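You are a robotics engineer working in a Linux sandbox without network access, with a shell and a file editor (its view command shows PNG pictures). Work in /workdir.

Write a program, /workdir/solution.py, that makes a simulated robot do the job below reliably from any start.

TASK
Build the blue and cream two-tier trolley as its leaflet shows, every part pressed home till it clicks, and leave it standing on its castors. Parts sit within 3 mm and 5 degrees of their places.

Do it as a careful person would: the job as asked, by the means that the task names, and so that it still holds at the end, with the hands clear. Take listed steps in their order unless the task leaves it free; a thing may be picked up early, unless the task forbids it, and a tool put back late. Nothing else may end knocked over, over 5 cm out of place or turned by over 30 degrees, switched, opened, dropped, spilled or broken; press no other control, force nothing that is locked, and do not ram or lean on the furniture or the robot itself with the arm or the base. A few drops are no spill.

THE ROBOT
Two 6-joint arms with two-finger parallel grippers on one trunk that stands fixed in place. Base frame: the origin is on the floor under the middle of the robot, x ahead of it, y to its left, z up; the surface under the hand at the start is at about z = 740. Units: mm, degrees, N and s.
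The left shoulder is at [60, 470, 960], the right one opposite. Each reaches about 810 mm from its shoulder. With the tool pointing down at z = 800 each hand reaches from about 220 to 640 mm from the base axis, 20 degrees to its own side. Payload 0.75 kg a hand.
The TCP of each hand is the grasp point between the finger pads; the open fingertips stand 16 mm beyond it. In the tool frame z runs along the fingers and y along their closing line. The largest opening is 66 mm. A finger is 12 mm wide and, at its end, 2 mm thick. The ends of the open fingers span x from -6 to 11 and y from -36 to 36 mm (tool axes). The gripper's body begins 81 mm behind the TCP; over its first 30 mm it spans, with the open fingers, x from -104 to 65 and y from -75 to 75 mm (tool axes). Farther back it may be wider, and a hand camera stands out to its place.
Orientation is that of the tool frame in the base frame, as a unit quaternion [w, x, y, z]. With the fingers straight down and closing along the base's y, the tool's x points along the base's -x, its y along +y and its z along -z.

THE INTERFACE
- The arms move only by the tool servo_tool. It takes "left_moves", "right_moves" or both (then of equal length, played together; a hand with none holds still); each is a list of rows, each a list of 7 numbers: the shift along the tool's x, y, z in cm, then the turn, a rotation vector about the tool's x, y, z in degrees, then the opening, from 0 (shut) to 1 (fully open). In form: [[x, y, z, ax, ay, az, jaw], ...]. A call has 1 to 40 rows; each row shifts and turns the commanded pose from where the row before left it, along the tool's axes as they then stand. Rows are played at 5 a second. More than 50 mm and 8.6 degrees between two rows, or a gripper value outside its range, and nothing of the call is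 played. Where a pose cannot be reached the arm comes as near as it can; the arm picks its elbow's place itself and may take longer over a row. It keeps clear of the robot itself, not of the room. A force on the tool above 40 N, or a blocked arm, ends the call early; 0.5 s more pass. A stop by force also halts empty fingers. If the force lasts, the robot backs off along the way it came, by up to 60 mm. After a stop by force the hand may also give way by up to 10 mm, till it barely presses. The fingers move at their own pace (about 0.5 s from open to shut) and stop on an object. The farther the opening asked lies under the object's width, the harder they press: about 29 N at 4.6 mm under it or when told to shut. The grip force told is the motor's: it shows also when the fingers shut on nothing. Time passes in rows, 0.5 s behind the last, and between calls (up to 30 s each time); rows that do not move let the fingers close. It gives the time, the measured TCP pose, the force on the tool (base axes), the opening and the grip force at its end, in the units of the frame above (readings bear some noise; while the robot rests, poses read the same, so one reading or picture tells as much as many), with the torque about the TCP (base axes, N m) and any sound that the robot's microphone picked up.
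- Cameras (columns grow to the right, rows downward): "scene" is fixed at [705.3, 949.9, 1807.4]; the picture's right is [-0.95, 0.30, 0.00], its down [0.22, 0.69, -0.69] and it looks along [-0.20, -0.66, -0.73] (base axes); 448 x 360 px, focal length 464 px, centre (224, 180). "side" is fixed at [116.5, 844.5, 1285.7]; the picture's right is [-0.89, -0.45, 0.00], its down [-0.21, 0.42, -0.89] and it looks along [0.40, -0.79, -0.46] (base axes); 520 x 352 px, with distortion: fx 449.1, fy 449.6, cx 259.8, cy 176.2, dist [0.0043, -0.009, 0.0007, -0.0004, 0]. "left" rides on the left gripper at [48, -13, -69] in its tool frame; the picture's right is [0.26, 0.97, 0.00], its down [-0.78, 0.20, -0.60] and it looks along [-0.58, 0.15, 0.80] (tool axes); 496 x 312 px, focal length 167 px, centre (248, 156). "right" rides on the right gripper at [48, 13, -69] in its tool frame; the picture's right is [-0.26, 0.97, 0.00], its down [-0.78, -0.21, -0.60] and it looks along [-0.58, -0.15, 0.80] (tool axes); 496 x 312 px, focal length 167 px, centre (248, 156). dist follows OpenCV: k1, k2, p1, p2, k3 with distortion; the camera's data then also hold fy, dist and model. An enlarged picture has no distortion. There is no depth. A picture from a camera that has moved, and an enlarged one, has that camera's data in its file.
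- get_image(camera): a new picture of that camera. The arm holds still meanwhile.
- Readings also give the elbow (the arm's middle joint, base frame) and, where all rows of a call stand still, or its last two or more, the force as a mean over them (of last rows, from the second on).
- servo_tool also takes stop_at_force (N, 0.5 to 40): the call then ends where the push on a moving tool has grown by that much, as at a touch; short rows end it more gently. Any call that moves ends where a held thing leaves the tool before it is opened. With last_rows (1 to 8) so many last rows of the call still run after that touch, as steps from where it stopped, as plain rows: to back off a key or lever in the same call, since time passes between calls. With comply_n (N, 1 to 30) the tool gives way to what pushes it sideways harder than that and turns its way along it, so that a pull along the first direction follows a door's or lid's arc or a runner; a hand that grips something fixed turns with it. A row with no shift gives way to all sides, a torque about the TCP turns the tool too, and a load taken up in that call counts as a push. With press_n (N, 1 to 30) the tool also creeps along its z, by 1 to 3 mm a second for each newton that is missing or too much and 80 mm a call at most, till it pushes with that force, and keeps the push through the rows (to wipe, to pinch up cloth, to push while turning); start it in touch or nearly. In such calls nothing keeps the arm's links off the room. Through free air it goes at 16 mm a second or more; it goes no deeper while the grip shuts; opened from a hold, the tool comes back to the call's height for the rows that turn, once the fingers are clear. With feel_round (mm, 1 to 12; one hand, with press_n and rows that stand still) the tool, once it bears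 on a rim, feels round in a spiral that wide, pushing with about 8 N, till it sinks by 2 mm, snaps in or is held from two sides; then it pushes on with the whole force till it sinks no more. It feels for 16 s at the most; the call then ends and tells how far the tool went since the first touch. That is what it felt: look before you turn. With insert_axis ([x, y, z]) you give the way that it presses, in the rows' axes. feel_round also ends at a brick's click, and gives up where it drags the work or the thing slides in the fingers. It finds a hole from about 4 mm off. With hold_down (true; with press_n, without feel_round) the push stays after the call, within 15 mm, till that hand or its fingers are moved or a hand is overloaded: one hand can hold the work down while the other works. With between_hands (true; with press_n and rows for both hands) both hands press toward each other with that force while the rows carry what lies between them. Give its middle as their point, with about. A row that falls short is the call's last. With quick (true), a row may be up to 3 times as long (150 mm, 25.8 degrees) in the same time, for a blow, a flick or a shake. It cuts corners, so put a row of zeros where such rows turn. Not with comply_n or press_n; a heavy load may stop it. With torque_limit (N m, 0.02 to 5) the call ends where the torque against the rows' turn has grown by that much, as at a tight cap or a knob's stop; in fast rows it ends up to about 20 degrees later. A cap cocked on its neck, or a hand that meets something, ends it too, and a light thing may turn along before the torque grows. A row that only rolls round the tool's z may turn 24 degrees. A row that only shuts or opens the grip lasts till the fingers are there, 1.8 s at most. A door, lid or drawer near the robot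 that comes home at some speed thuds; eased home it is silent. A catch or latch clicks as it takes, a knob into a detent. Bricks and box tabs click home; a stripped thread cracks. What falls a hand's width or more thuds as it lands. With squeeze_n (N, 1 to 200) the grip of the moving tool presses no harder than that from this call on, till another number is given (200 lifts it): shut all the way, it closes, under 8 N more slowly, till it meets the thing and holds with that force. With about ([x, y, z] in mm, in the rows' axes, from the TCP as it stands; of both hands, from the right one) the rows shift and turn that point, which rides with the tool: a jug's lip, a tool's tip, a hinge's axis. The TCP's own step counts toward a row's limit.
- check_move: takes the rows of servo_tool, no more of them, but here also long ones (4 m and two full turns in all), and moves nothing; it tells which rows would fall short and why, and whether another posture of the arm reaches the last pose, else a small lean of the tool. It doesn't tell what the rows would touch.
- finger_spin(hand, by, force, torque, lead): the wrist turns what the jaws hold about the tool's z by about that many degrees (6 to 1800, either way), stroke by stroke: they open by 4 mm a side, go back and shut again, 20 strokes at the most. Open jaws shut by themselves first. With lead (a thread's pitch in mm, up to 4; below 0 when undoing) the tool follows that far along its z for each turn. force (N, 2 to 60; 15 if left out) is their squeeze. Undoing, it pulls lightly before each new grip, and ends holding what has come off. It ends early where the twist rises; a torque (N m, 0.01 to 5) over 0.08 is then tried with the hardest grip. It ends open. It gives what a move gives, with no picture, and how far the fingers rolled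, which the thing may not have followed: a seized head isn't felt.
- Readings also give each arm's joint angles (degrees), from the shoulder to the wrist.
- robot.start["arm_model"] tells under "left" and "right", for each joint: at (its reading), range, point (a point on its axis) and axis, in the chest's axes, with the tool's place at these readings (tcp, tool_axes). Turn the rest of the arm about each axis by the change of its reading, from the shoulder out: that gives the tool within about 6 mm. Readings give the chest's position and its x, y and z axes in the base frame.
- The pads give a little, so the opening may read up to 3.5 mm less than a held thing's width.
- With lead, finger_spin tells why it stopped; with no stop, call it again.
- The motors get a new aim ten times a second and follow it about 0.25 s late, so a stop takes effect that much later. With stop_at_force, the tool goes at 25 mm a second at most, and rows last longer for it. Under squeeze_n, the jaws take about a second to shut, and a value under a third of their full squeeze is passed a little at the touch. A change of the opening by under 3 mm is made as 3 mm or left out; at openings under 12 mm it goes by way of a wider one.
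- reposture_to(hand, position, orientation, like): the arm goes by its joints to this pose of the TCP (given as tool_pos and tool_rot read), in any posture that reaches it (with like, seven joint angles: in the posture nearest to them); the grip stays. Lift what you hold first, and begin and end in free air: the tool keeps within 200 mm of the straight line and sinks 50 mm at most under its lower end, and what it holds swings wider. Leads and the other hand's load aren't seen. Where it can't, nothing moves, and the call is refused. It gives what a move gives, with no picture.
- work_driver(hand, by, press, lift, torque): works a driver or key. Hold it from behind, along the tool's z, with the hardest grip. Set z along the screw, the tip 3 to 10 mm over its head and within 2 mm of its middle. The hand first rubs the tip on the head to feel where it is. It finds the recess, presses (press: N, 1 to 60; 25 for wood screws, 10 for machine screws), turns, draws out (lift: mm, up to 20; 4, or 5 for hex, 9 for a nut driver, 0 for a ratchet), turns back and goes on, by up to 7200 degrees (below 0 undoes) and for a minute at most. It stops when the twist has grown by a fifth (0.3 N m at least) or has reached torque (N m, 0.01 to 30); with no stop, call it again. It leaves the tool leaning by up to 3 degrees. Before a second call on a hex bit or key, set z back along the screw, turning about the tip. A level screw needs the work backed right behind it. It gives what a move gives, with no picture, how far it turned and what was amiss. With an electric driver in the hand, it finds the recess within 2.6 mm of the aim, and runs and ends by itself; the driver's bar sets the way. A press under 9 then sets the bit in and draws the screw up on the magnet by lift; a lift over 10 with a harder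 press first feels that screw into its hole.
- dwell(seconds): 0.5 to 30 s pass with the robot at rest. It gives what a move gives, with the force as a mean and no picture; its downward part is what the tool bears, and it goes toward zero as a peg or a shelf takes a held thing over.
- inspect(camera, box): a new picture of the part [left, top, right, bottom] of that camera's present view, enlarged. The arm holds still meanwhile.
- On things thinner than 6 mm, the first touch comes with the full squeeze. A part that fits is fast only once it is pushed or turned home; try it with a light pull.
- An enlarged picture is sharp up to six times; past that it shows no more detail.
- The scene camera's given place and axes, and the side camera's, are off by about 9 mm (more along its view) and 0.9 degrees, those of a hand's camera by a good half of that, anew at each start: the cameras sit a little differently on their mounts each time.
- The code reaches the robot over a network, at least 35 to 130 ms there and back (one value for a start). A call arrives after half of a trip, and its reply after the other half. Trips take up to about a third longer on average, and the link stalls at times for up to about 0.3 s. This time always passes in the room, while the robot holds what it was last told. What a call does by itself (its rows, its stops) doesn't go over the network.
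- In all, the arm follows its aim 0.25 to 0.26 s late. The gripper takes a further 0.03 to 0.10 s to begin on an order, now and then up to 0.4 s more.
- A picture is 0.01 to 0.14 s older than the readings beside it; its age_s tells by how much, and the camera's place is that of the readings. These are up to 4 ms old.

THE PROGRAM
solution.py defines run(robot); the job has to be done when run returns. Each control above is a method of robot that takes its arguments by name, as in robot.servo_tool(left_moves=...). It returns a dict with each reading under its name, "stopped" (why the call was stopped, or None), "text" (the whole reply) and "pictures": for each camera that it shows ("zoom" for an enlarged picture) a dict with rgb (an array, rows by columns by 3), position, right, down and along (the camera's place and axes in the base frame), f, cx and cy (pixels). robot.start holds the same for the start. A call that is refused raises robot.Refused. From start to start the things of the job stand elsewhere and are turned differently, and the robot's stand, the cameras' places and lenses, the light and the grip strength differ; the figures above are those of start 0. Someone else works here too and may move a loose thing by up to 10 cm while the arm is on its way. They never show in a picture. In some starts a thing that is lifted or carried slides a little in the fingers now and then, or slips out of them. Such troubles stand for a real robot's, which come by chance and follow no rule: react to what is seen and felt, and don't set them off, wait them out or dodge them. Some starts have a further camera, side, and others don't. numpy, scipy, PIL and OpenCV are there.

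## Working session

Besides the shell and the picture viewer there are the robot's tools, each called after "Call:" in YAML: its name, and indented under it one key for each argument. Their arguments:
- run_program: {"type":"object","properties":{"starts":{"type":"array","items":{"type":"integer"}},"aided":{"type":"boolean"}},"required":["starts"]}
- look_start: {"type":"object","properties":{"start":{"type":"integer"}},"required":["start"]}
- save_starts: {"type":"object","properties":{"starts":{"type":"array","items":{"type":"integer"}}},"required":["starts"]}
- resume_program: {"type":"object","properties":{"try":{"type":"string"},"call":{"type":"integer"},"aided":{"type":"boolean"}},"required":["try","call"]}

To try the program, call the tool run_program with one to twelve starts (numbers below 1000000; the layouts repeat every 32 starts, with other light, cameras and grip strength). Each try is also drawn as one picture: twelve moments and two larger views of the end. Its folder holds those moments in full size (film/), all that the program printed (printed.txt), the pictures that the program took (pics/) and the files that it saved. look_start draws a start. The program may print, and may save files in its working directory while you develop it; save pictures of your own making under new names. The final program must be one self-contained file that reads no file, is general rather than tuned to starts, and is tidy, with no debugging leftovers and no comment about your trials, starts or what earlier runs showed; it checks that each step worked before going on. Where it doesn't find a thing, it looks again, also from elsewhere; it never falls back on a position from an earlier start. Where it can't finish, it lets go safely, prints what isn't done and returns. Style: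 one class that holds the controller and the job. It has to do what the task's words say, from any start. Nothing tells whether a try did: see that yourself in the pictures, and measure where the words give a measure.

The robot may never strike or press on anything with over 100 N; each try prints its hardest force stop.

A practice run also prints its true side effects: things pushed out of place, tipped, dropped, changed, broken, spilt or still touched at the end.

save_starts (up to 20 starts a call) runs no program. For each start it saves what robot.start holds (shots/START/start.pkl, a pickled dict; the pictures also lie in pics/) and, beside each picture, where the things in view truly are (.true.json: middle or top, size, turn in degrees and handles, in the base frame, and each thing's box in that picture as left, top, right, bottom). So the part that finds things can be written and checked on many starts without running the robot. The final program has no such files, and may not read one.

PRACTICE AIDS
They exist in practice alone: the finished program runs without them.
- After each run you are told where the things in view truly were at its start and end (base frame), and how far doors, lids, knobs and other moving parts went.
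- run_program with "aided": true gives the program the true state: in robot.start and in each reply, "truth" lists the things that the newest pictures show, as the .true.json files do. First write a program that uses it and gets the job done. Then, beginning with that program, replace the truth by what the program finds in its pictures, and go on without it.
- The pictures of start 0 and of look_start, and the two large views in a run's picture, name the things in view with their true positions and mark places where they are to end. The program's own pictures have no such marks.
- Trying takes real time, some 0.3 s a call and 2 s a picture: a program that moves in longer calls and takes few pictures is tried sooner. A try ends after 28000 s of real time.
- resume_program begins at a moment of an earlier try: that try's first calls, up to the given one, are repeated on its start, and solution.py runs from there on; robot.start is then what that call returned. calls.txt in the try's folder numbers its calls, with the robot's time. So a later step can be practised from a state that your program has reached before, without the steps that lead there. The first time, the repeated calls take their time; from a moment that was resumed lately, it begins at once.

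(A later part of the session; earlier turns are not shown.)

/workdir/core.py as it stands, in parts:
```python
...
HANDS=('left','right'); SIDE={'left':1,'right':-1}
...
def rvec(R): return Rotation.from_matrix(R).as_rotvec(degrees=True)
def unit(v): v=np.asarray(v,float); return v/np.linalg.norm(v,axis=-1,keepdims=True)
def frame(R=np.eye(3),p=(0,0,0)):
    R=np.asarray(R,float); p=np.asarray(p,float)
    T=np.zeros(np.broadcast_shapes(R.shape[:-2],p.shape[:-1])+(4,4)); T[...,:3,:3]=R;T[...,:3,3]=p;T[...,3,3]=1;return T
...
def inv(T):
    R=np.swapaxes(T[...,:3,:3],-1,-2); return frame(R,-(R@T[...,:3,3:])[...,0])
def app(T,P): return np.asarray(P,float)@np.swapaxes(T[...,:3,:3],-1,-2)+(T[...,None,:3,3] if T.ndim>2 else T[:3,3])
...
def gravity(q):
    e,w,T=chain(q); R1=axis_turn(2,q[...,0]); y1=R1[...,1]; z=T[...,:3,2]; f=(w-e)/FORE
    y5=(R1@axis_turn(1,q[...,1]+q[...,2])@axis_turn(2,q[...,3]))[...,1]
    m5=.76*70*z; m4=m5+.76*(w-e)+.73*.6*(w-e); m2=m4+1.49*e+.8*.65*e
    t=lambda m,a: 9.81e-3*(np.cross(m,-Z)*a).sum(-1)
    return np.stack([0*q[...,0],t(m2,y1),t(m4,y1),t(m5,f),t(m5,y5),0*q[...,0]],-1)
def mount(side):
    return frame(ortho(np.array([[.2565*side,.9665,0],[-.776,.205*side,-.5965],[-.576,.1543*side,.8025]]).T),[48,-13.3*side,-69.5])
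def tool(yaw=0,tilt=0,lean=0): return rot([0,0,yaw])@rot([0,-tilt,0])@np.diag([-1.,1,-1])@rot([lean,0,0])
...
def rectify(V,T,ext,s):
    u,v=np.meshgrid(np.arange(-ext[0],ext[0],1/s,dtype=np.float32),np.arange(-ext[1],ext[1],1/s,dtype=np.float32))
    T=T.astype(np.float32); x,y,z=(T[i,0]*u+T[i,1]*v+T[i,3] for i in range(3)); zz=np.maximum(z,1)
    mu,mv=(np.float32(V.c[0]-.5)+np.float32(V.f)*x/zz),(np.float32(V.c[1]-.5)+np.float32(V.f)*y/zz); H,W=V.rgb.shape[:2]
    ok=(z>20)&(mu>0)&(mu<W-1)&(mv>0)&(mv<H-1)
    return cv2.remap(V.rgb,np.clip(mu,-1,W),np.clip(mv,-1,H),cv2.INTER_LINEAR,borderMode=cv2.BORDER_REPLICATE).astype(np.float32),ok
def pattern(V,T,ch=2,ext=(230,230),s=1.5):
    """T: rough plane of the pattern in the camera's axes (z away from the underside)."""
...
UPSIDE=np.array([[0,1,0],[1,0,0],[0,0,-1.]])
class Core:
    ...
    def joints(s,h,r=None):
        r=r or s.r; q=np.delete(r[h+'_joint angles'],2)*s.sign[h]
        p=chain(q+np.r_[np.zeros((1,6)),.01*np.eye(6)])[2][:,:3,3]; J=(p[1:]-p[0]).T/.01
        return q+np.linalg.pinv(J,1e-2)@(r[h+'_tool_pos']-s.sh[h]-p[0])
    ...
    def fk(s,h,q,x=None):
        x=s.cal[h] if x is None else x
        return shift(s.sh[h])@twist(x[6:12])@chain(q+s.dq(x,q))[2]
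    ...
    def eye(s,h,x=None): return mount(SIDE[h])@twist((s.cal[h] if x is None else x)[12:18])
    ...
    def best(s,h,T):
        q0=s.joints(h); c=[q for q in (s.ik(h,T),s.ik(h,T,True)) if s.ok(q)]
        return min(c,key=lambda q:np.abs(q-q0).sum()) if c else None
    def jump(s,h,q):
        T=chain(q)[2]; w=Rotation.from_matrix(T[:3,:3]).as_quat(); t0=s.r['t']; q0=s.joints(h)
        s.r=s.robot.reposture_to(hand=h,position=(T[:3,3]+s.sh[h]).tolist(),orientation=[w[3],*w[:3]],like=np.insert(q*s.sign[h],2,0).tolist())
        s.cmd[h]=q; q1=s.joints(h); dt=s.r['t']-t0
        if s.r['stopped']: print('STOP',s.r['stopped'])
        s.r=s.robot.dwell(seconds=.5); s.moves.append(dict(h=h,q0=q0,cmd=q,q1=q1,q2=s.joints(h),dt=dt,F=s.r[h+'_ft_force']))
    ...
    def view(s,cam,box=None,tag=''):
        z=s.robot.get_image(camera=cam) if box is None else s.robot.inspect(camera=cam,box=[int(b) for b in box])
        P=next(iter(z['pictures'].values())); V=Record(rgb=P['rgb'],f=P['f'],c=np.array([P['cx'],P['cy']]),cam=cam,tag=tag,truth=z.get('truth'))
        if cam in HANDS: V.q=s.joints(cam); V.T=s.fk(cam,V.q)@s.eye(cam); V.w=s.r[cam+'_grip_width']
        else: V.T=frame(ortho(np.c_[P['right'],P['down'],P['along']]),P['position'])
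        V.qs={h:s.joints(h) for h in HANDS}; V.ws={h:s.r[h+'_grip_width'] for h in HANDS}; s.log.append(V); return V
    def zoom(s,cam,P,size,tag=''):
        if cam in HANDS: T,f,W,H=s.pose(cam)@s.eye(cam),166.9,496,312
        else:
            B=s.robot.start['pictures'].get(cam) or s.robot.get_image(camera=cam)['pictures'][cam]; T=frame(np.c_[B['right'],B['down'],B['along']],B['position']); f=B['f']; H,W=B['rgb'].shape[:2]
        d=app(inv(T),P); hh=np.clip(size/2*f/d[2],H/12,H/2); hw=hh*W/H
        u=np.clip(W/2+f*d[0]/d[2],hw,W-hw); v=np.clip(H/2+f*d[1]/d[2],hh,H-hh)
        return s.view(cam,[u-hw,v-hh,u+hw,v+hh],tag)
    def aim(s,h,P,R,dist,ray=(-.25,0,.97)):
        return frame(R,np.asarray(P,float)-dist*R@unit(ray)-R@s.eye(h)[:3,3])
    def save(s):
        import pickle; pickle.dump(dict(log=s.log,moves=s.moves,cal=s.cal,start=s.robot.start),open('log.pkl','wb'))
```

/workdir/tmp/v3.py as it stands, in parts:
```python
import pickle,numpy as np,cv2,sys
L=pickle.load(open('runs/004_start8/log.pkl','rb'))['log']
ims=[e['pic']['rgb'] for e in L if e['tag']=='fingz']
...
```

Call:
run_program:
  starts: [0,1,14]
  aided: true

```text
start 0: the program ran to its end; ended at 171 s after 188 calls; force stops 0; side effects: none; picture: runs/005_start0/film.png
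truly, at the start (base frame, mm): blue trolley tray middle [500.0, 10.0, 757.0], turned -90.0 degrees; blue castor middle [653.0, 357.0, 749.0], turned -80.0 degrees; blue castor middle [557.0, 454.0, 749.0], turned -161.0 degrees; blue castor middle [470.0, 187.0, 749.0], turned -168.0 degrees; blue castor middle [366.0, 138.0, 749.0], turned -135.0 degrees; cream tube middle [520.0, 388.0, 762.0], turned -90.0 degrees; cream tube middle [520.0, 343.0, 762.0], turned -90.0 degrees; cream tube middle [520.0, 298.0, 762.0], turned -90.0 degrees; cream tube middle [520.0, 253.0, 762.0], turned -90.0 degrees; cream trolley tray middle [480.0, -361.0, 757.0], turned -6.0 degrees; blue end cap middle [575.0, 190.0, 749.0], turned 80.0 degrees; blue end cap middle [374.0, 17.0, 749.0], turned -43.0 degrees; blue end cap middle [395.0, -175.0, 749.0], turned 48.0 degrees; blue end cap middle [269.0, -2.0, 749.0], turned 119.0 degrees; fourth blue castor swivel middle [382.0, 154.0, 755.0], turned to 0.3 degrees (shut 0.0, open 360.0); fourth blue castor wheel middle [386.0, 158.0, 756.0], turned to -2.8 degrees (shut 0.0, open 360.0)
truly, at the end (base frame, mm): blue trolley tray middle [500.0, 10.0, 757.0], turned -90.0 degrees; blue castor middle [653.0, 357.0, 749.0], turned -80.0 degrees; blue castor middle [557.0, 454.0, 749.0], turned -161.0 degrees; blue castor middle [470.0, 187.0, 749.0], turned -168.0 degrees; blue castor middle [366.0, 138.0, 749.0], turned -135.0 degrees; cream tube middle [520.0, 388.0, 762.0], turned -90.0 degrees; cream tube middle [520.0, 343.0, 762.0], turned -90.0 degrees; cream tube middle [520.0, 298.0, 762.0], turned -90.0 degrees; cream tube middle [520.0, 253.0, 762.0], turned -90.0 degrees; cream trolley tray middle [480.0, -361.0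, 757.0], turned -6.0 degrees; blue end cap middle [575.0, 190.0, 749.0], turned 80.0 degrees; blue end cap middle [374.0, 17.0, 749.0], turned -43.0 degrees; blue end cap middle [395.0, -175.0, 749.0], turned 48.0 degrees; blue end cap middle [269.0, -2.0, 749.0], turned 119.0 degrees; castor block middle [345.0, 320.0, 751.0], turned -90.0 degrees; tube rest middle [520.0, 320.0, 751.0], turned -90.0 degrees
truly, parts that move: fourth blue castor swivel turns from 0 (shut) to 360 (open) degrees: 0.3 at the start, 0.3 to 0.3 on the way, 0.3 at the end; fourth blue castor wheel turns from 0 (shut) to 360 (open) degrees: -2.8 at the start, -2.8 to -2.8 on the way, -2.8 at the end; third blue castor swivel turns from 0 (shut) to 360 (open) degrees: 0.3 at the start, 0.3 to 0.3 on the way, 0.3 at the end; third blue castor wheel turns from 0 (shut) to 360 (open) degrees: -1.9 at the start, -1.9 to -1.9 on the way, -1.9 at the end

start 1: the program ran to its end; ended at 178 s after 188 calls; force stops 0; side effects: none; picture: runs/005_start1/film.png
truly, at the start (base frame, mm): blue trolley tray middle [500.0, 60.0, 757.0], turned -90.0 degrees; blue castor middle [392.0, 41.0, 748.0], turned 101.0 degrees; blue castor middle [374.0, 124.0, 749.0], turned 84.0 degrees; blue castor middle [413.0, 280.0, 749.0], turned -38.0 degrees; blue castor middle [421.0, 445.0, 749.0], turned 81.0 degrees; cream tube middle [612.0, 452.0, 762.0], turned -92.0 degrees; cream tube middle [610.0, 407.0, 762.0], turned -92.0 degrees; cream tube middle [608.0, 362.0, 762.0], turned -92.0 degrees; cream tube middle [607.0, 317.0, 762.0], turned -92.0 degrees; cream trolley tray middle [454.0, -360.0, 757.0], turned -89.0 degrees; blue end cap middle [286.0, 284.0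, 749.0], turned -118.0 degrees; blue end cap middle [383.0, 221.0, 749.0], turned 78.0 degrees; blue end cap middle [374.0, -39.0, 749.0], turned -48.0 degrees; blue end cap middle [592.0, 247.0, 749.0], turned 62.0 degrees; first blue castor wheel middle [377.0, 17.0, 756.0], turned to 2.9 degrees (shut 0.0, open 360.0); first blue castor swivel middle [380.0, 22.0, 754.0], turned to 1.4 degrees (shut 0.0, open 360.0)
truly, at the end (base frame, mm): blue trolley tray middle [500.0, 60.0, 757.0], turned -90.0 degrees; blue castor middle [392.0, 41.0, 748.0], turned 101.0 degrees; blue castor middle [374.0, 124.0, 749.0], turned 84.0 degrees; blue castor middle [413.0, 280.0, 749.0], turned -38.0 degrees; blue castor middle [421.0, 445.0, 749.0], turned 81.0 degrees; cream tube middle [612.0, 452.0, 762.0], turned -92.0 degrees; cream tube middle [610.0, 407.0, 762.0], turned -92.0 degrees; cream tube middle [608.0, 362.0, 762.0], turned -92.0 degrees; cream tube middle [607.0, 317.0, 762.0], turned -92.0 degrees; cream trolley tray middle [454.0, -360.0, 757.0], turned -89.0 degrees; blue end cap middle [286.0, 284.0, 749.0], turned -118.0 degrees; blue end cap middle [383.0, 221.0, 749.0], turned 78.0 degrees; blue end cap middle [374.0, -39.0, 749.0], turned -48.0 degrees; blue end cap middle [592.0, 247.0, 749.0], turned 62.0 degrees; third blue castor wheel middle [391.0, 297.0, 756.0], turned to -1.4 degrees (shut 0.0, open 360.0); castor block middle [345.0, 370.0, 751.0], turned -90.0 degrees
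truly, parts that move: first blue castor wheel turns from 0 (shut) to 360 (open) degrees: 2.9 at the start, 2.9 to 2.9 on the way, 2.9 at the end; first blue castor swivel turns from 0 (shut) to 360 (open) degrees: 1.4 at the start, 1.4 to 1.4 on the way, 1.4 at the end; third blue castor wheel turns from 0 (shut) to 360 (open) degrees: -1.4 at the start, -1.4 to -1.4 on the way, -1.4 at the end; third blue castor swivel turns from 0 (shut) to 360 (open) degrees: 0 at the start, 0 to 0 on the way, 0 at the end; second blue castor swivel turns from 0 (shut) to 360 (open) degrees: 1.4 at the start, 1.4 to 1.4 on the way, 1.4 at the end; second blue castor wheel turns from 0 (shut) to 360 (open) degrees: 1.1 at the start, 1.1 to 1.1 on the way, 1.1 at the end

start 14: the program ran to its end; ended at 175 s after 188 calls; force stops 0; side effects: none; picture: runs/005_start14/film.png
truly, at the start (base frame, mm): blue trolley tray middle [500.0, -40.0, 757.0], turned -90.0 degrees; blue castor middle [412.0, 168.0, 749.0], turned 172.0 degrees; blue castor middle [422.0, 372.0, 749.0], turned 156.0 degrees; blue castor middle [390.0, 280.0, 749.0], turned -86.0 degrees; blue castor middle [290.0, 287.0, 749.0], turned 112.0 degrees; cream tube middle [587.0, 332.0, 762.0], turned -122.0 degrees; cream tube middle [564.0, 294.0, 762.0], turned -122.0 degrees; cream tube middle [540.0, 256.0, 762.0], turned -122.0 degrees; cream tube middle [516.0, 218.0, 762.0], turned -122.0 degrees; cream trolley tray middle [475.0, -372.0, 757.0], turned -84.0 degrees; blue end cap middle [371.0, 25.0, 749.0], turned 90.0 degrees; blue end cap middle [384.0, -60.0, 749.0], turned 179.0 degrees; blue end cap middle [307.0, -248.0, 749.0], turned 90.0 degrees; blue end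 cap middle [301.0, -350.0, 749.0], turned 41.0 degrees; first blue castor swivel middle [434.0, 165.0, 755.0], turned to 0.0 degrees (shut 0.0, open 360.0); first blue castor wheel middle [440.0, 164.0, 756.0], turned to -3.5 degrees (shut 0.0, open 360.0)
truly, at the end (base frame, mm): blue trolley tray middle [500.0, -40.0, 757.0], turned -90.0 degrees; blue castor middle [412.0, 168.0, 749.0], turned 172.0 degrees; blue castor middle [422.0, 372.0, 749.0], turned 156.0 degrees; blue castor middle [390.0, 280.0, 749.0], turned -86.0 degrees; cream tube middle [587.0, 332.0, 762.0], turned -122.0 degrees; cream tube middle [564.0, 294.0, 762.0], turned -122.0 degrees; cream tube middle [540.0, 256.0, 762.0], turned -122.0 degrees; cream tube middle [516.0, 218.0, 762.0], turned -122.0 degrees; cream trolley tray middle [475.0, -372.0, 757.0], turned -84.0 degrees; blue end cap middle [371.0, 25.0, 749.0], turned 90.0 degrees; blue end cap middle [384.0, -60.0, 749.0], turned 179.0 degrees; blue end cap middle [307.0, -248.0, 749.0], turned 90.0 degrees; blue end cap middle [301.0, -350.0, 749.0], turned 41.0 degrees; third blue castor wheel middle [388.0, 309.0, 756.0], turned to -1.9 degrees (shut 0.0, open 360.0); third blue castor swivel middle [389.0, 302.0, 755.0], turned to 0.3 degrees (shut 0.0, open 360.0); second blue castor wheel middle [447.0, 361.0, 756.0], turned to -1.9 degrees (shut 0.0, open 360.0)
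truly, parts that move: first blue castor swivel turns from 0 (shut) to 360 (open) degrees: 0 at the start, 0 to 0 on the way, 0 at the end; first blue castor wheel turns from 0 (shut) to 360 (open) degrees: -3.5 at the start, -3.5 to -3.5 on the way, -3.5 at the end; third blue castor wheel turns from 0 (shut) to 360 (open) degrees: -1.9 at the start, -1.9 to -1.9 on the way, -1.9 at the end; third blue castor swivel turns from 0 (shut) to 360 (open) degrees: 0.3 at the start, 0.3 to 0.3 on the way, 0.3 at the end; fourth blue castor wheel turns from 0 (shut) to 360 (open) degrees: 4.7 at the start, 4.7 to 4.7 on the way, 4.7 at the end; second blue castor wheel turns from 0 (shut) to 360 (open) degrees: -1.9 at the start, -1.9 to -1.9 on the way, -1.9 at the end
```

```bash
cd /workdir; cat > tmp/fit2.py <<'E'
import sys,pickle,time; sys.path.insert(0,'.')
from core import *
class R0: start={}
s=Core(R0); ALL={}
for run in sys.argv[1:]:
    D=pickle.load(open(run+'/log.pkl','rb'))
    t=[t for t in D['start']['truth'] if t['name']=='blue trolley tray'][0]
    W=frame(UPSIDE,[t['centre'][0],t['centre'][1],774])
    for h in HANDS:
        S=[];t0=time.time()
        for V in D['log']:
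            if V.cam==h and V.tag=='cal':
                f=pattern(V,inv(V.T)@W)
                if f and f.n>30 and f.margin>1.5: S.append((V.q,W@inv(f.T),f))
        t1=time.time()-t0
        Q=np.array([a[0] for a in S]); C=np.array([a[1] for a in S])
        def res(x,k=slice(None),wk=1):
            Cm=s.fk(h,Q[k],x)@s.eye(h,x); tip=inv(mount(SIDE[h]))
            E=np.c_[(Cm@tip-C[k]@tip)[:,:3,3],4*rvec(Cm[:,:3,:3]@np.swapaxes(C[k][:,:3,:3],1,2))]
            return np.r_[E.ravel(),x*np.r_[[.1]*6,[.5]*3,[.08]*3,[1]*3,[.1]*3,[wk]*5]]
        for k,wk in((slice(None),100),(slice(None),.5),(slice(0,10),100)):
            o=least_squares(res,np.zeros(23),args=(k,wk),loss='soft_l1',f_scale=.6); r=res(o.x)[:6*len(S)].reshape(-1,6)
            print(run[-7:],h,len(S),'%.1fs'%t1,'rms',np.sqrt((r**2).mean(0)),'max',np.abs(r).max(0),o.x[18:22] if wk<1 else '')
            if wk<1: ALL[run,h]=o.x; print('     ',o.x[:18])
    M=D['moves']
    for h in HANDS:
        m=[a for a in M if a['h']==h]; e=np.array([a['cmd']-a['q2'] for a in m]); g=gravity(np.array([a['q2'] for a in m])); d=np.sign(np.array([a['cmd']-a['q0'] for a in m]))
        print(h,'settle',np.abs(np.array([a['q1']-a['q2'] for a in m])).max(0),'speed',np.median([np.abs(a['cmd']-a['q0']).max()/(a['dt']-.7) for a in m]))
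        print('   ',[ (np.round(c:=np.linalg.lstsq(np.c_[g[:,j],d[:,j]],e[:,j],rcond=None)[0],2).tolist(),round(float(np.std(e[:,j]-np.c_[g[:,j],d[:,j]]@c)),2)) for j in range(6)])
pickle.dump(ALL,open('tmp/calx.pkl','wb'))
E
python3 tmp/fit2.py runs/005_start0 runs/005_start1 runs/005_start14
```

```text
_start0 left 26 0.5s rms [0.24 0.23 0.21 0.14 0.16 0.19] max [0.46 0.58 0.39 0.39 0.39 0.43] 
_start0 left 26 0.5s rms [0.2  0.22 0.18 0.13 0.17 0.18] max [0.54 0.65 0.43 0.33 0.43 0.48] [ 0.01 -0.12 -0.01 -0.24]
      [ -0.74  -0.19   0.1    2.56  -3.04   2.79   0.06   0.2   -0.03 -12.5   -1.47   0.31   0.15   0.01   0.04  -0.23  -0.07  -2.97]
_start0 left 26 0.5s rms [0.54 0.24 0.22 0.19 0.24 0.42] max [1.23 0.63 0.45 0.38 0.44 0.81] 
_start0 right 25 0.4s rms [0.27 0.21 0.24 0.12 0.19 0.17] max [0.81 0.52 0.72 0.22 0.42 0.41] 
_start0 right 25 0.4s rms [0.24 0.18 0.2  0.12 0.18 0.18] max [0.79 0.4  0.48 0.2  0.52 0.52] [ 0.   -0.14  0.04 -0.15]
      [-1.1  -0.    0.6   3.39 -2.56 -3.28 -0.1  -0.13 -0.04 -9.1  -2.8   1.57  0.45  0.13  0.04  1.65  0.5   0.7 ]
_start0 right 25 0.4s rms [0.37 0.31 0.24 0.14 0.29 0.18] max [1.11 0.93 0.66 0.26 0.64 0.5 ] 
left settle [0.03 0.14 0.32 0.6  0.6  0.3 ] speed 43.314306802673045
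    [([0.0, 0.15], 0.11), ([-0.15, 0.6], 0.26), ([-0.15, 0.38], 0.15), ([-1.1, 0.09], 0.18), ([-1.18, 0.05], 0.19), ([0.0, 0.21], 0.21)]
right settle [0.18 0.17 0.31 1.23 0.4  1.3 ] speed 46.09114979452751
    [([0.0, 0.18], 0.11), ([-0.15, 0.65], 0.2), ([-0.15, 0.48], 0.18), ([-1.41, 0.08], 0.28), ([-1.02, 0.11], 0.17), ([0.0, 0.32], 0.21)]
_start1 left 26 0.6s rms [0.28 0.27 0.28 0.12 0.18 0.16] max [0.58 0.75 0.57 0.36 0.38 0.37] 
_start1 left 26 0.6s rms [0.24 0.25 0.25 0.13 0.22 0.17] max [0.48 0.72 0.5  0.38 0.45 0.35] [ 0.   -0.13 -0.05 -0.1 ]
      [-0.09  0.11  0.63  0.3   0.77 -1.51  0.15 -0.23 -0.    3.18  0.05  1.61  0.07 -0.03 -0.06  2.33  0.66  1.39]
_start1 left 26 0.6s rms [0.46 0.29 0.29 0.17 0.26 0.36] max [1.04 0.63 0.76 0.44 0.6  0.76] 
_start1 right 26 0.6s rms [0.19 0.21 0.18 0.17 0.14 0.16] max [0.38 0.48 0.44 0.33 0.35 0.37] 
_start1 right 26 0.6s rms [0.16 0.22 0.17 0.15 0.16 0.15] max [0.33 0.43 0.39 0.31 0.38 0.32] [ 0.02 -0.12 -0.03 -0.  ]
      [  0.99  -0.16   0.37  -3.09  -1.67  -2.95  -0.16  -0.07   0.04  -6.54   1.5    0.08  -0.14   0.3    0.2   -1.94  -2.44 -10.15]
_start1 right 26 0.6s rms [0.31 0.23 0.23 0.18 0.16 0.14] max [0.7  0.47 0.46 0.4  0.43 0.29] 
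left settle [0.13 0.47 0.71 0.61 0.57 0.8 ] speed 45.7034643928837
    [([0.0, 0.28], 0.11), ([-0.16, 0.6], 0.16), ([-0.15, 0.41], 0.16), ([-1.27, 0.14], 0.25), ([-1.22, 0.06], 0.17), ([0.0, 0.3], 0.3)]
right settle [0.06 0.29 0.56 0.61 0.63 0.6 ] speed 42.911690413624285
    [([0.0, 0.25], 0.11), ([-0.16, 0.73], 0.13), ([-0.15, 0.43], 0.18), ([-1.56, 0.03], 0.23), ([-1.34, 0.15], 0.18), ([0.0, 0.22], 0.25)]
start14 left 26 0.4s rms [0.24 0.28 0.23 0.11 0.18 0.16] max [0.52 0.68 0.34 0.22 0.43 0.28] 
start14 left 26 0.4s rms [0.22 0.26 0.18 0.12 0.19 0.16] max [0.56 0.62 0.36 0.24 0.51 0.35] [ 0.02 -0.17 -0.17 -0.1 ]
      [-0.09 -0.44  0.96  0.38 -1.3   1.67  0.21 -0.04 -0.   -3.52 -0.26  1.14 -0.13 -0.7  -0.42  2.28 -5.36  8.47]
start14 left 26 0.4s rms [0.48 0.39 0.25 0.23 0.33 0.42] max [1.17 1.01 0.53 0.66 0.6  0.87] 
start14 right 23 0.5s rms [0.25 0.29 0.24 0.14 0.17 0.19] max [0.42 0.74 0.52 0.27 0.33 0.48] 
start14 right 23 0.5s rms [0.23 0.26 0.21 0.15 0.18 0.21] max [0.4  0.62 0.55 0.26 0.38 0.54] [ 0.   -0.12 -0.08  0.04]
      [ 1.43 -0.68  1.02 -5.45  0.59 -0.77 -0.62  0.32  0.06  3.88  5.18  2.14 -0.41 -0.21 -0.11 -5.97 -1.95  0.09]
start14 right 23 0.5s rms [0.27 0.38 0.24 0.23 0.53 0.32] max [0.7  0.85 0.46 0.49 1.07 0.59] 
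left settle [0.2  0.38 0.75 0.7  0.69 0.3 ] speed 43.710122293749095
    [([0.0, 0.15], 0.11), ([-0.15, 0.66], 0.21), ([-0.16, 0.41], 0.22), ([-1.07, 0.1], 0.24), ([-0.76, 0.13], 0.22), ([0.0, 0.23], 0.29)]
right settle [0.15 0.28 0.59 0.5  0.41 0.5 ] speed 44.21825895311489
    [([0.0, 0.23], 0.12), ([-0.16, 0.64], 0.23), ([-0.13, 0.37], 0.21), ([-1.35, 0.07], 0.18), ([-1.7, 0.07], 0.2), ([0.0, 0.32], 0.22)]
```

```bash
cd /workdir
cat >> core.py <<'E'
SAG=np.array([0,.15,.15,1.3,1.2,0]); FRIC=np.array([.2,.62,.42,.1,.1,.25])
PRIOR=np.r_[[.1]*6,[.5]*3,[.08]*3,[1]*3,[.1]*3,[3]*5]; MEAN=np.r_[np.zeros(18),0,-.13,-.05,-.1,0]
class Core2(Core):
    def __init__(s,robot):
        super().__init__(robot); s.cal={h:MEAN.copy() for h in HANDS}
        s.park={h:np.array([-20*SIDE[h],-10,100,0,80,-20*SIDE[h]]) for h in HANDS}
    def go(s,h,q,it=0):
        if np.ndim(q)==2:
            T=q; q=s.best(h,T)
            if q is None: print('unreachable',T[:3,3]); return False
        s.jump(h,q-SAG*gravity(q)+FRIC*np.tanh((q-s.joints(h))/.5))
        for i in range(it):
            e=q-s.joints(h); s.jump(h,s.cmd[h]+e)
        return True
    def calibrate(s,c):
        W=frame(UPSIDE,[c[0],c[1],774]); s.tray=W; s.calviews={}
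        for h in HANDS: s.go(h,s.park[h])
        for h in HANDS:
            sg=SIDE[h]; S=[]; s.calviews[h]=[]
            for yaw,tilt,lean,dist in((0,0,0,230),(15,10,-20,260),(-30,25,-25,200),(-45,55,0,300),(-50,20,10,200),(-80,0,25,220),(-140,-15,15,240),(-100,-10,20,170),(-60,5,5,280),(-30,15,-5,170)):
                R=tool(yaw*sg,tilt,lean*sg); T=s.aim(h,c+[-30,sg*60,17],R,dist,(-.15,0,1)); T[2,3]=max(T[2,3],860); T[0,3]=min(T[0,3],c[0]-20)
                for k in range(20):
                    q=s.best(h,T)
                    if q is not None and q[2]>38: break
                    T[:3,3]+=10*unit(s.sh[h]-T[:3,3])
                else: continue
                s.go(h,q); V=s.view(h,tag='cal'); f=pattern(V,inv(V.T)@W); s.calviews[h].append(V)
                if f and f.n>30 and f.margin>1.5: S.append((V.q,W@inv(f.T)))
            Q=np.array([a[0] for a in S]); C=np.array([a[1] for a in S]); tip=inv(mount(sg))
            def res(x):
                Cm=s.fk(h,Q,x)@s.eye(h,x)
                return np.r_[np.c_[(Cm@tip-C@tip)[:,:3,3],4*rvec(Cm[:,:3,:3]@np.swapaxes(C[:,:3,:3],1,2))].ravel(),(x-MEAN)*PRIOR]
            o=least_squares(res,MEAN,loss='soft_l1',f_scale=.6); s.cal[h]=o.x
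            print(h,len(S),'rms %.2f'%np.sqrt((o.fun[:6*len(S)]**2).mean()))
            s.go(h,s.park[h])
E
cat > solution.py <<'E'
import sys; sys.path.insert(0,'/workdir')
from core import *
def run(robot):
    s=Core2(robot); tr=robot.start['truth']
    c=np.array([t for t in tr if t['name']=='blue trolley tray'][0]['centre'])
    s.calibrate(c)
    h='left'
    for P,size,tag in(([376,148,754],70,'castor'),([374,17,749],40,'cap'),([420,151,770],40,'hole'),([432,253,762],40,'tube')):
        for yaw,tilt,lean in((0,-5,0),(-45,0,0),(-45,40,0),(45,0,35),(-135,0,0),(-135,-10,40),(-90,0,-30),(-45,55,0)):
            T=s.aim(h,P,tool(yaw,tilt,lean),170,(0,0,1))
            if T[2,3]<800: T=s.aim(h,P,tool(yaw,tilt,lean),215,(0,0,1))
            if s.go(h,T): s.zoom(h,P,size,tag)
    s.go(h,s.park[h])
    s.go('right',frame(tool(60,85),[330,-150,1000]))
    for yaw in(-30,-75,-120,-165):
        s.go(h,frame(tool(yaw),[400,140,930])); s.zoom('right',[400,140,1060],330,'grip'); s.zoom('right',[400,140,965],130,'gripz')
    s.save()
E
```

```text
(no output)
```

Call:
run_program:
  starts: [0]
  aided: true

```text
start 0: the program ran to its end; ended at 167 s after 166 calls; force stops 0; side effects: none; picture: runs/006_start0/film.png
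truly, at the start (base frame, mm): blue trolley tray middle [500.0, 10.0, 757.0], turned -90.0 degrees; blue castor middle [653.0, 357.0, 749.0], turned -80.0 degrees; blue castor middle [557.0, 454.0, 749.0], turned -161.0 degrees; blue castor middle [470.0, 187.0, 749.0], turned -168.0 degrees; blue castor middle [366.0, 138.0, 749.0], turned -135.0 degrees; cream tube middle [520.0, 388.0, 762.0], turned -90.0 degrees; cream tube middle [520.0, 343.0, 762.0], turned -90.0 degrees; cream tube middle [520.0, 298.0, 762.0], turned -90.0 degrees; cream tube middle [520.0, 253.0, 762.0], turned -90.0 degrees; cream trolley tray middle [480.0, -361.0, 757.0], turned -6.0 degrees; blue end cap middle [575.0, 190.0, 749.0], turned 80.0 degrees; blue end cap middle [374.0, 17.0, 749.0], turned -43.0 degrees; blue end cap middle [395.0, -175.0, 749.0], turned 48.0 degrees; blue end cap middle [269.0, -2.0, 749.0], turned 119.0 degrees; fourth blue castor swivel middle [382.0, 154.0, 755.0], turned to 0.3 degrees (shut 0.0, open 360.0); fourth blue castor wheel middle [386.0, 158.0, 756.0], turned to -2.8 degrees (shut 0.0, open 360.0)
truly, at the end (base frame, mm): blue trolley tray middle [500.0, 10.0, 757.0], turned -90.0 degrees; blue castor middle [653.0, 357.0, 749.0], turned -80.0 degrees; blue castor middle [557.0, 454.0, 749.0], turned -161.0 degrees; blue castor middle [470.0, 187.0, 749.0], turned -168.0 degrees; blue castor middle [366.0, 138.0, 749.0], turned -135.0 degrees; cream tube middle [520.0, 388.0, 762.0], turned -90.0 degrees; cream tube middle [520.0, 343.0, 762.0], turned -90.0 degrees; cream tube middle [520.0, 298.0, 762.0], turned -90.0 degrees; cream tube middle [520.0, 253.0, 762.0], turned -90.0 degrees; cream trolley tray middle [480.0, -361.0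, 757.0], turned -6.0 degrees; blue end cap middle [575.0, 190.0, 749.0], turned 80.0 degrees; blue end cap middle [374.0, 17.0, 749.0], turned -43.0 degrees; blue end cap middle [395.0, -175.0, 749.0], turned 48.0 degrees; blue end cap middle [269.0, -2.0, 749.0], turned 119.0 degrees; fourth blue castor wheel middle [386.0, 158.0, 756.0], turned to -2.8 degrees (shut 0.0, open 360.0); fourth blue castor swivel middle [382.0, 154.0, 755.0], turned to 0.3 degrees (shut 0.0, open 360.0)
truly, parts that move: fourth blue castor swivel turns from 0 (shut) to 360 (open) degrees: 0.3 at the start, 0.3 to 0.3 on the way, 0.3 at the end; fourth blue castor wheel turns from 0 (shut) to 360 (open) degrees: -2.8 at the start, -2.8 to -2.8 on the way, -2.8 at the end; third blue castor swivel turns from 0 (shut) to 360 (open) degrees: 0.3 at the start, 0.3 to 0.3 on the way, 0.3 at the end; third blue castor wheel turns from 0 (shut) to 360 (open) degrees: -1.9 at the start, -1.9 to -1.9 on the way, -1.9 at the end
left 10 rms 0.27
right 8 rms 0.14
unreachable [385.5   53.07 810.35]
unreachable [432.06  31.16 842.31]
unreachable [419.16  -8.13 847.01]
unreachable [383.5  -77.93 805.35]
unreachable [429.5   56.07 826.35]
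unreachable [441.5  158.07 818.35]
```

```bash
cd /workdir; cat > show.py <<'E'
import sys,pickle,glob,numpy as np,cv2
def last(): return sorted(glob.glob('/workdir/runs/*'))[-1]
def sheet(ims,out='/workdir/tmp/a.png',cols=4,gamma=1,scale=1):
    h=max(i.shape[0] for i in ims); w=max(i.shape[1] for i in ims); n=-(-len(ims)//cols)
    M=np.zeros((n*h,cols*w,3),np.uint8)
    for k,i in enumerate(ims):
        i=(255*(i/255)**gamma).astype(np.uint8); i=i if i.ndim==3 else np.dstack([i]*3)
        M[k//cols*h:k//cols*h+i.shape[0],k%cols*w:k%cols*w+i.shape[1]]=i
    if scale!=1: M=cv2.resize(M,None,fx=scale,fy=scale,interpolation=cv2.INTER_AREA)
    cv2.imwrite(out,M[...,::-1])
if __name__=='__main__':
    L=pickle.load(open((last() if sys.argv[1]=='-' else sys.argv[1])+'/log.pkl','rb'))['log']
    sheet([V.rgb for V in L if V.tag in sys.argv[3:]],sys.argv[2],gamma=.7)
E
python3 show.py - tmp/a.png castor cap;python3 show.py - tmp/b.png grip gripz
```

```text
(no output)
```

View /workdir/tmp/a.png

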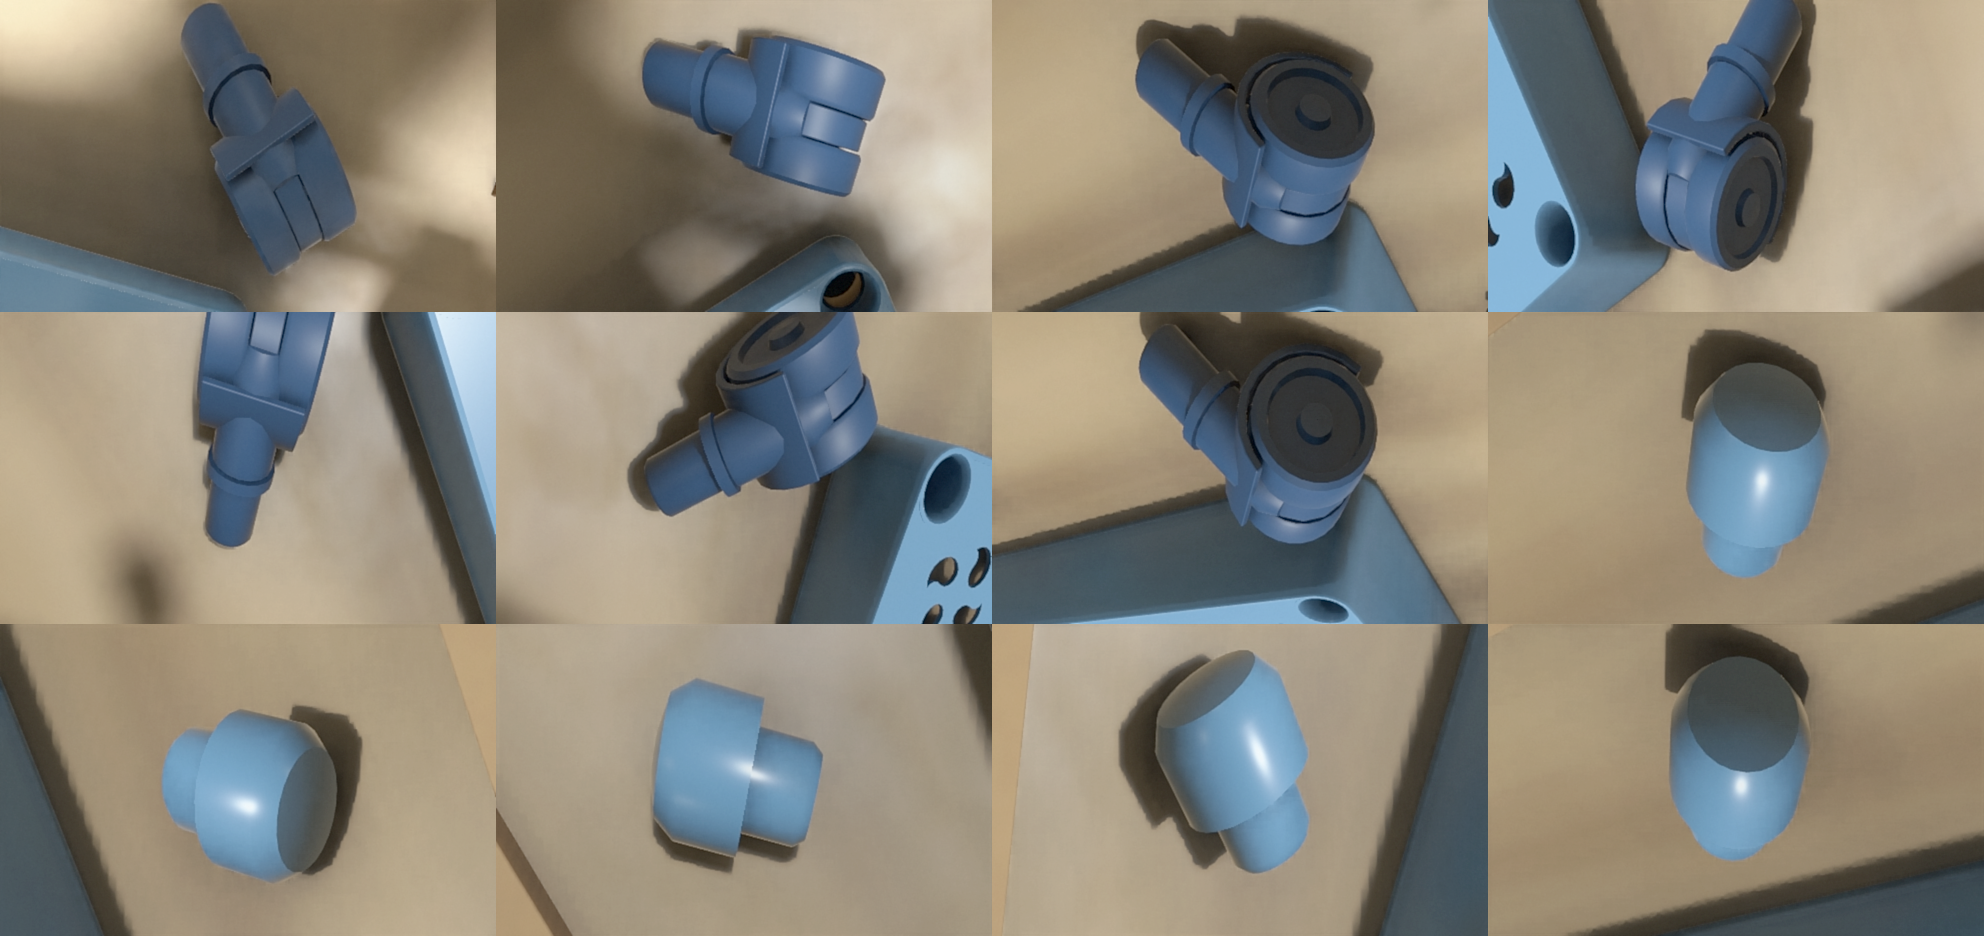

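View /workdir/tmp/b.png

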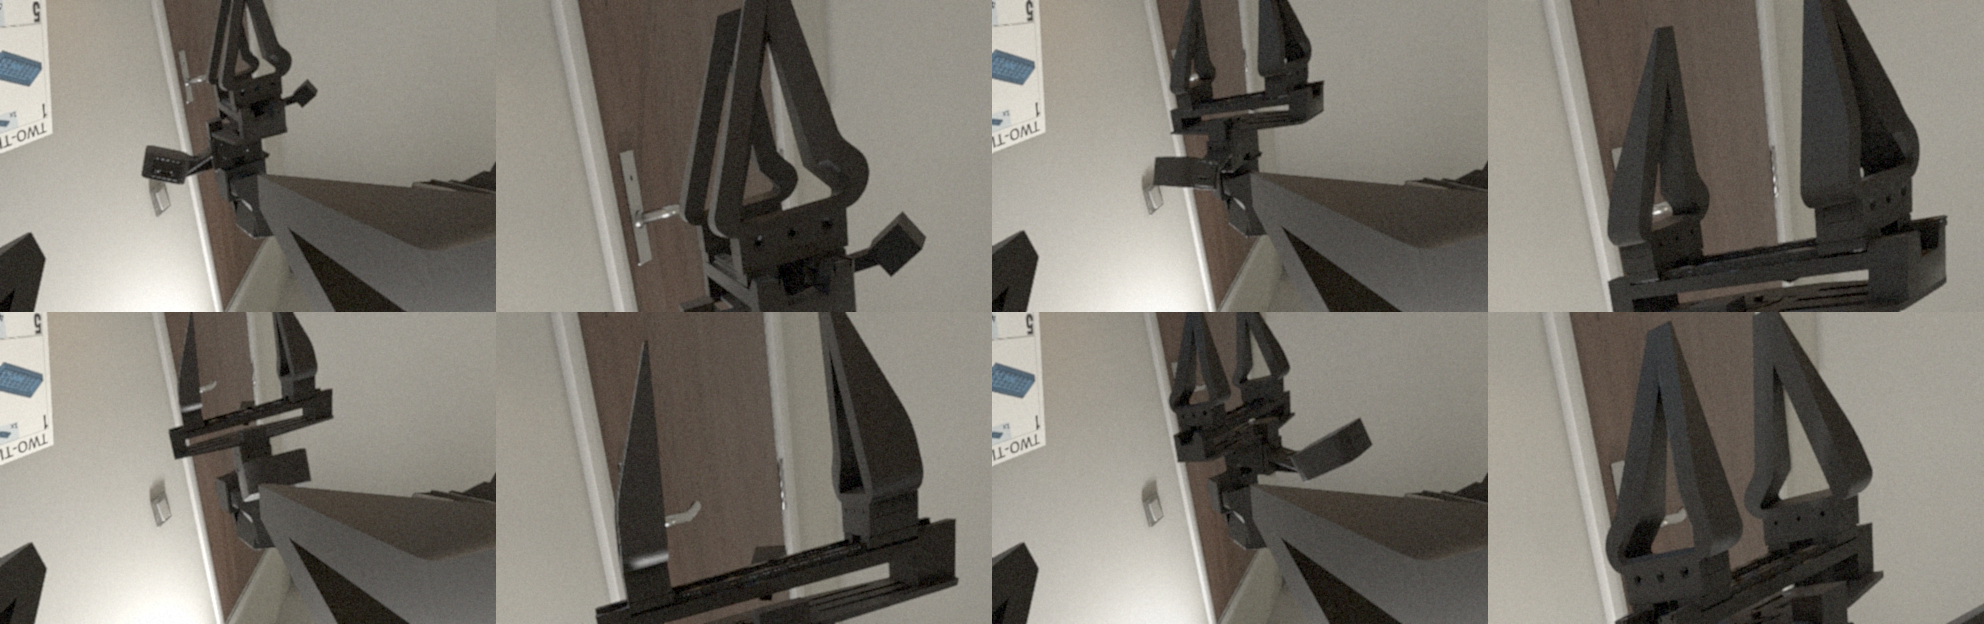

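```bash
cd /workdir; cat > tmp/v4.py <<'E'
import sys,pickle; sys.path.insert(0,'.')
from core import *; from show import sheet
class R0: start={}
D=pickle.load(open('runs/006_start0/log.pkl','rb')); s=Core(R0); s.cal=D['cal']
G=[V for V in D['log'] if V.tag in('grip','gripz')]; ims=[]
for V,plane,sc,ext,off in((G[0],'xz',2.4,(140,130),0),(G[1],'xz',4.8,(70,65),-33),(G[4],'yz',2.4,(140,130),0),(G[5],'yz',4.8,(70,65),0)):
    T=s.fk('left',V.qs['left']); print(app(inv(T),V.T[:3,3]))
    z0=-100 if sc<3 else -40
    Pl=frame(np.c_[X,Z,-Y] if plane=='xz' else np.c_[Y,Z,X],[0,off,z0] if plane=='xz' else [0,0,z0])
    r,ok=rectify(V,inv(V.T)@T@Pl,ext,sc); r=(255*(r/255)**.6).astype(np.uint8).copy(); st=20 if sc<3 else 10
    for a in range(-300,300,st):
        u=int((a+ext[0])*sc); v=int((a-z0+ext[1])*sc)
        cv2.line(r,(u,0),(u,999),(255,255,0) if a==0 else (0,160,255),1); cv2.line(r,(0,v),(999,v),(255,255,0) if a==0 else (0,160,255),1)
        cv2.putText(r,str(a),(u+1,10),0,.35,(255,0,0)); cv2.putText(r,str(a),(1,v-1),0,.35,(255,0,0))
    ims.append(r)
sheet(ims,cols=2)
E
python3 tmp/v4.py;  python3 show.py - tmp/b.png hole tube; python3 -c "
import cv2; a=cv2.imread('tmp/b.png'); cv2.imwrite('tmp/b.png',cv2.resize(a,None,fx=.7,fy=.7,interpolation=cv2.INTER_AREA))"
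```

```text
[ -70.69 -358.31  -28.27]
[ -70.69 -358.31  -28.27]
[-359.54   70.27  -28.01]
[-359.54   70.27  -28.01]
```

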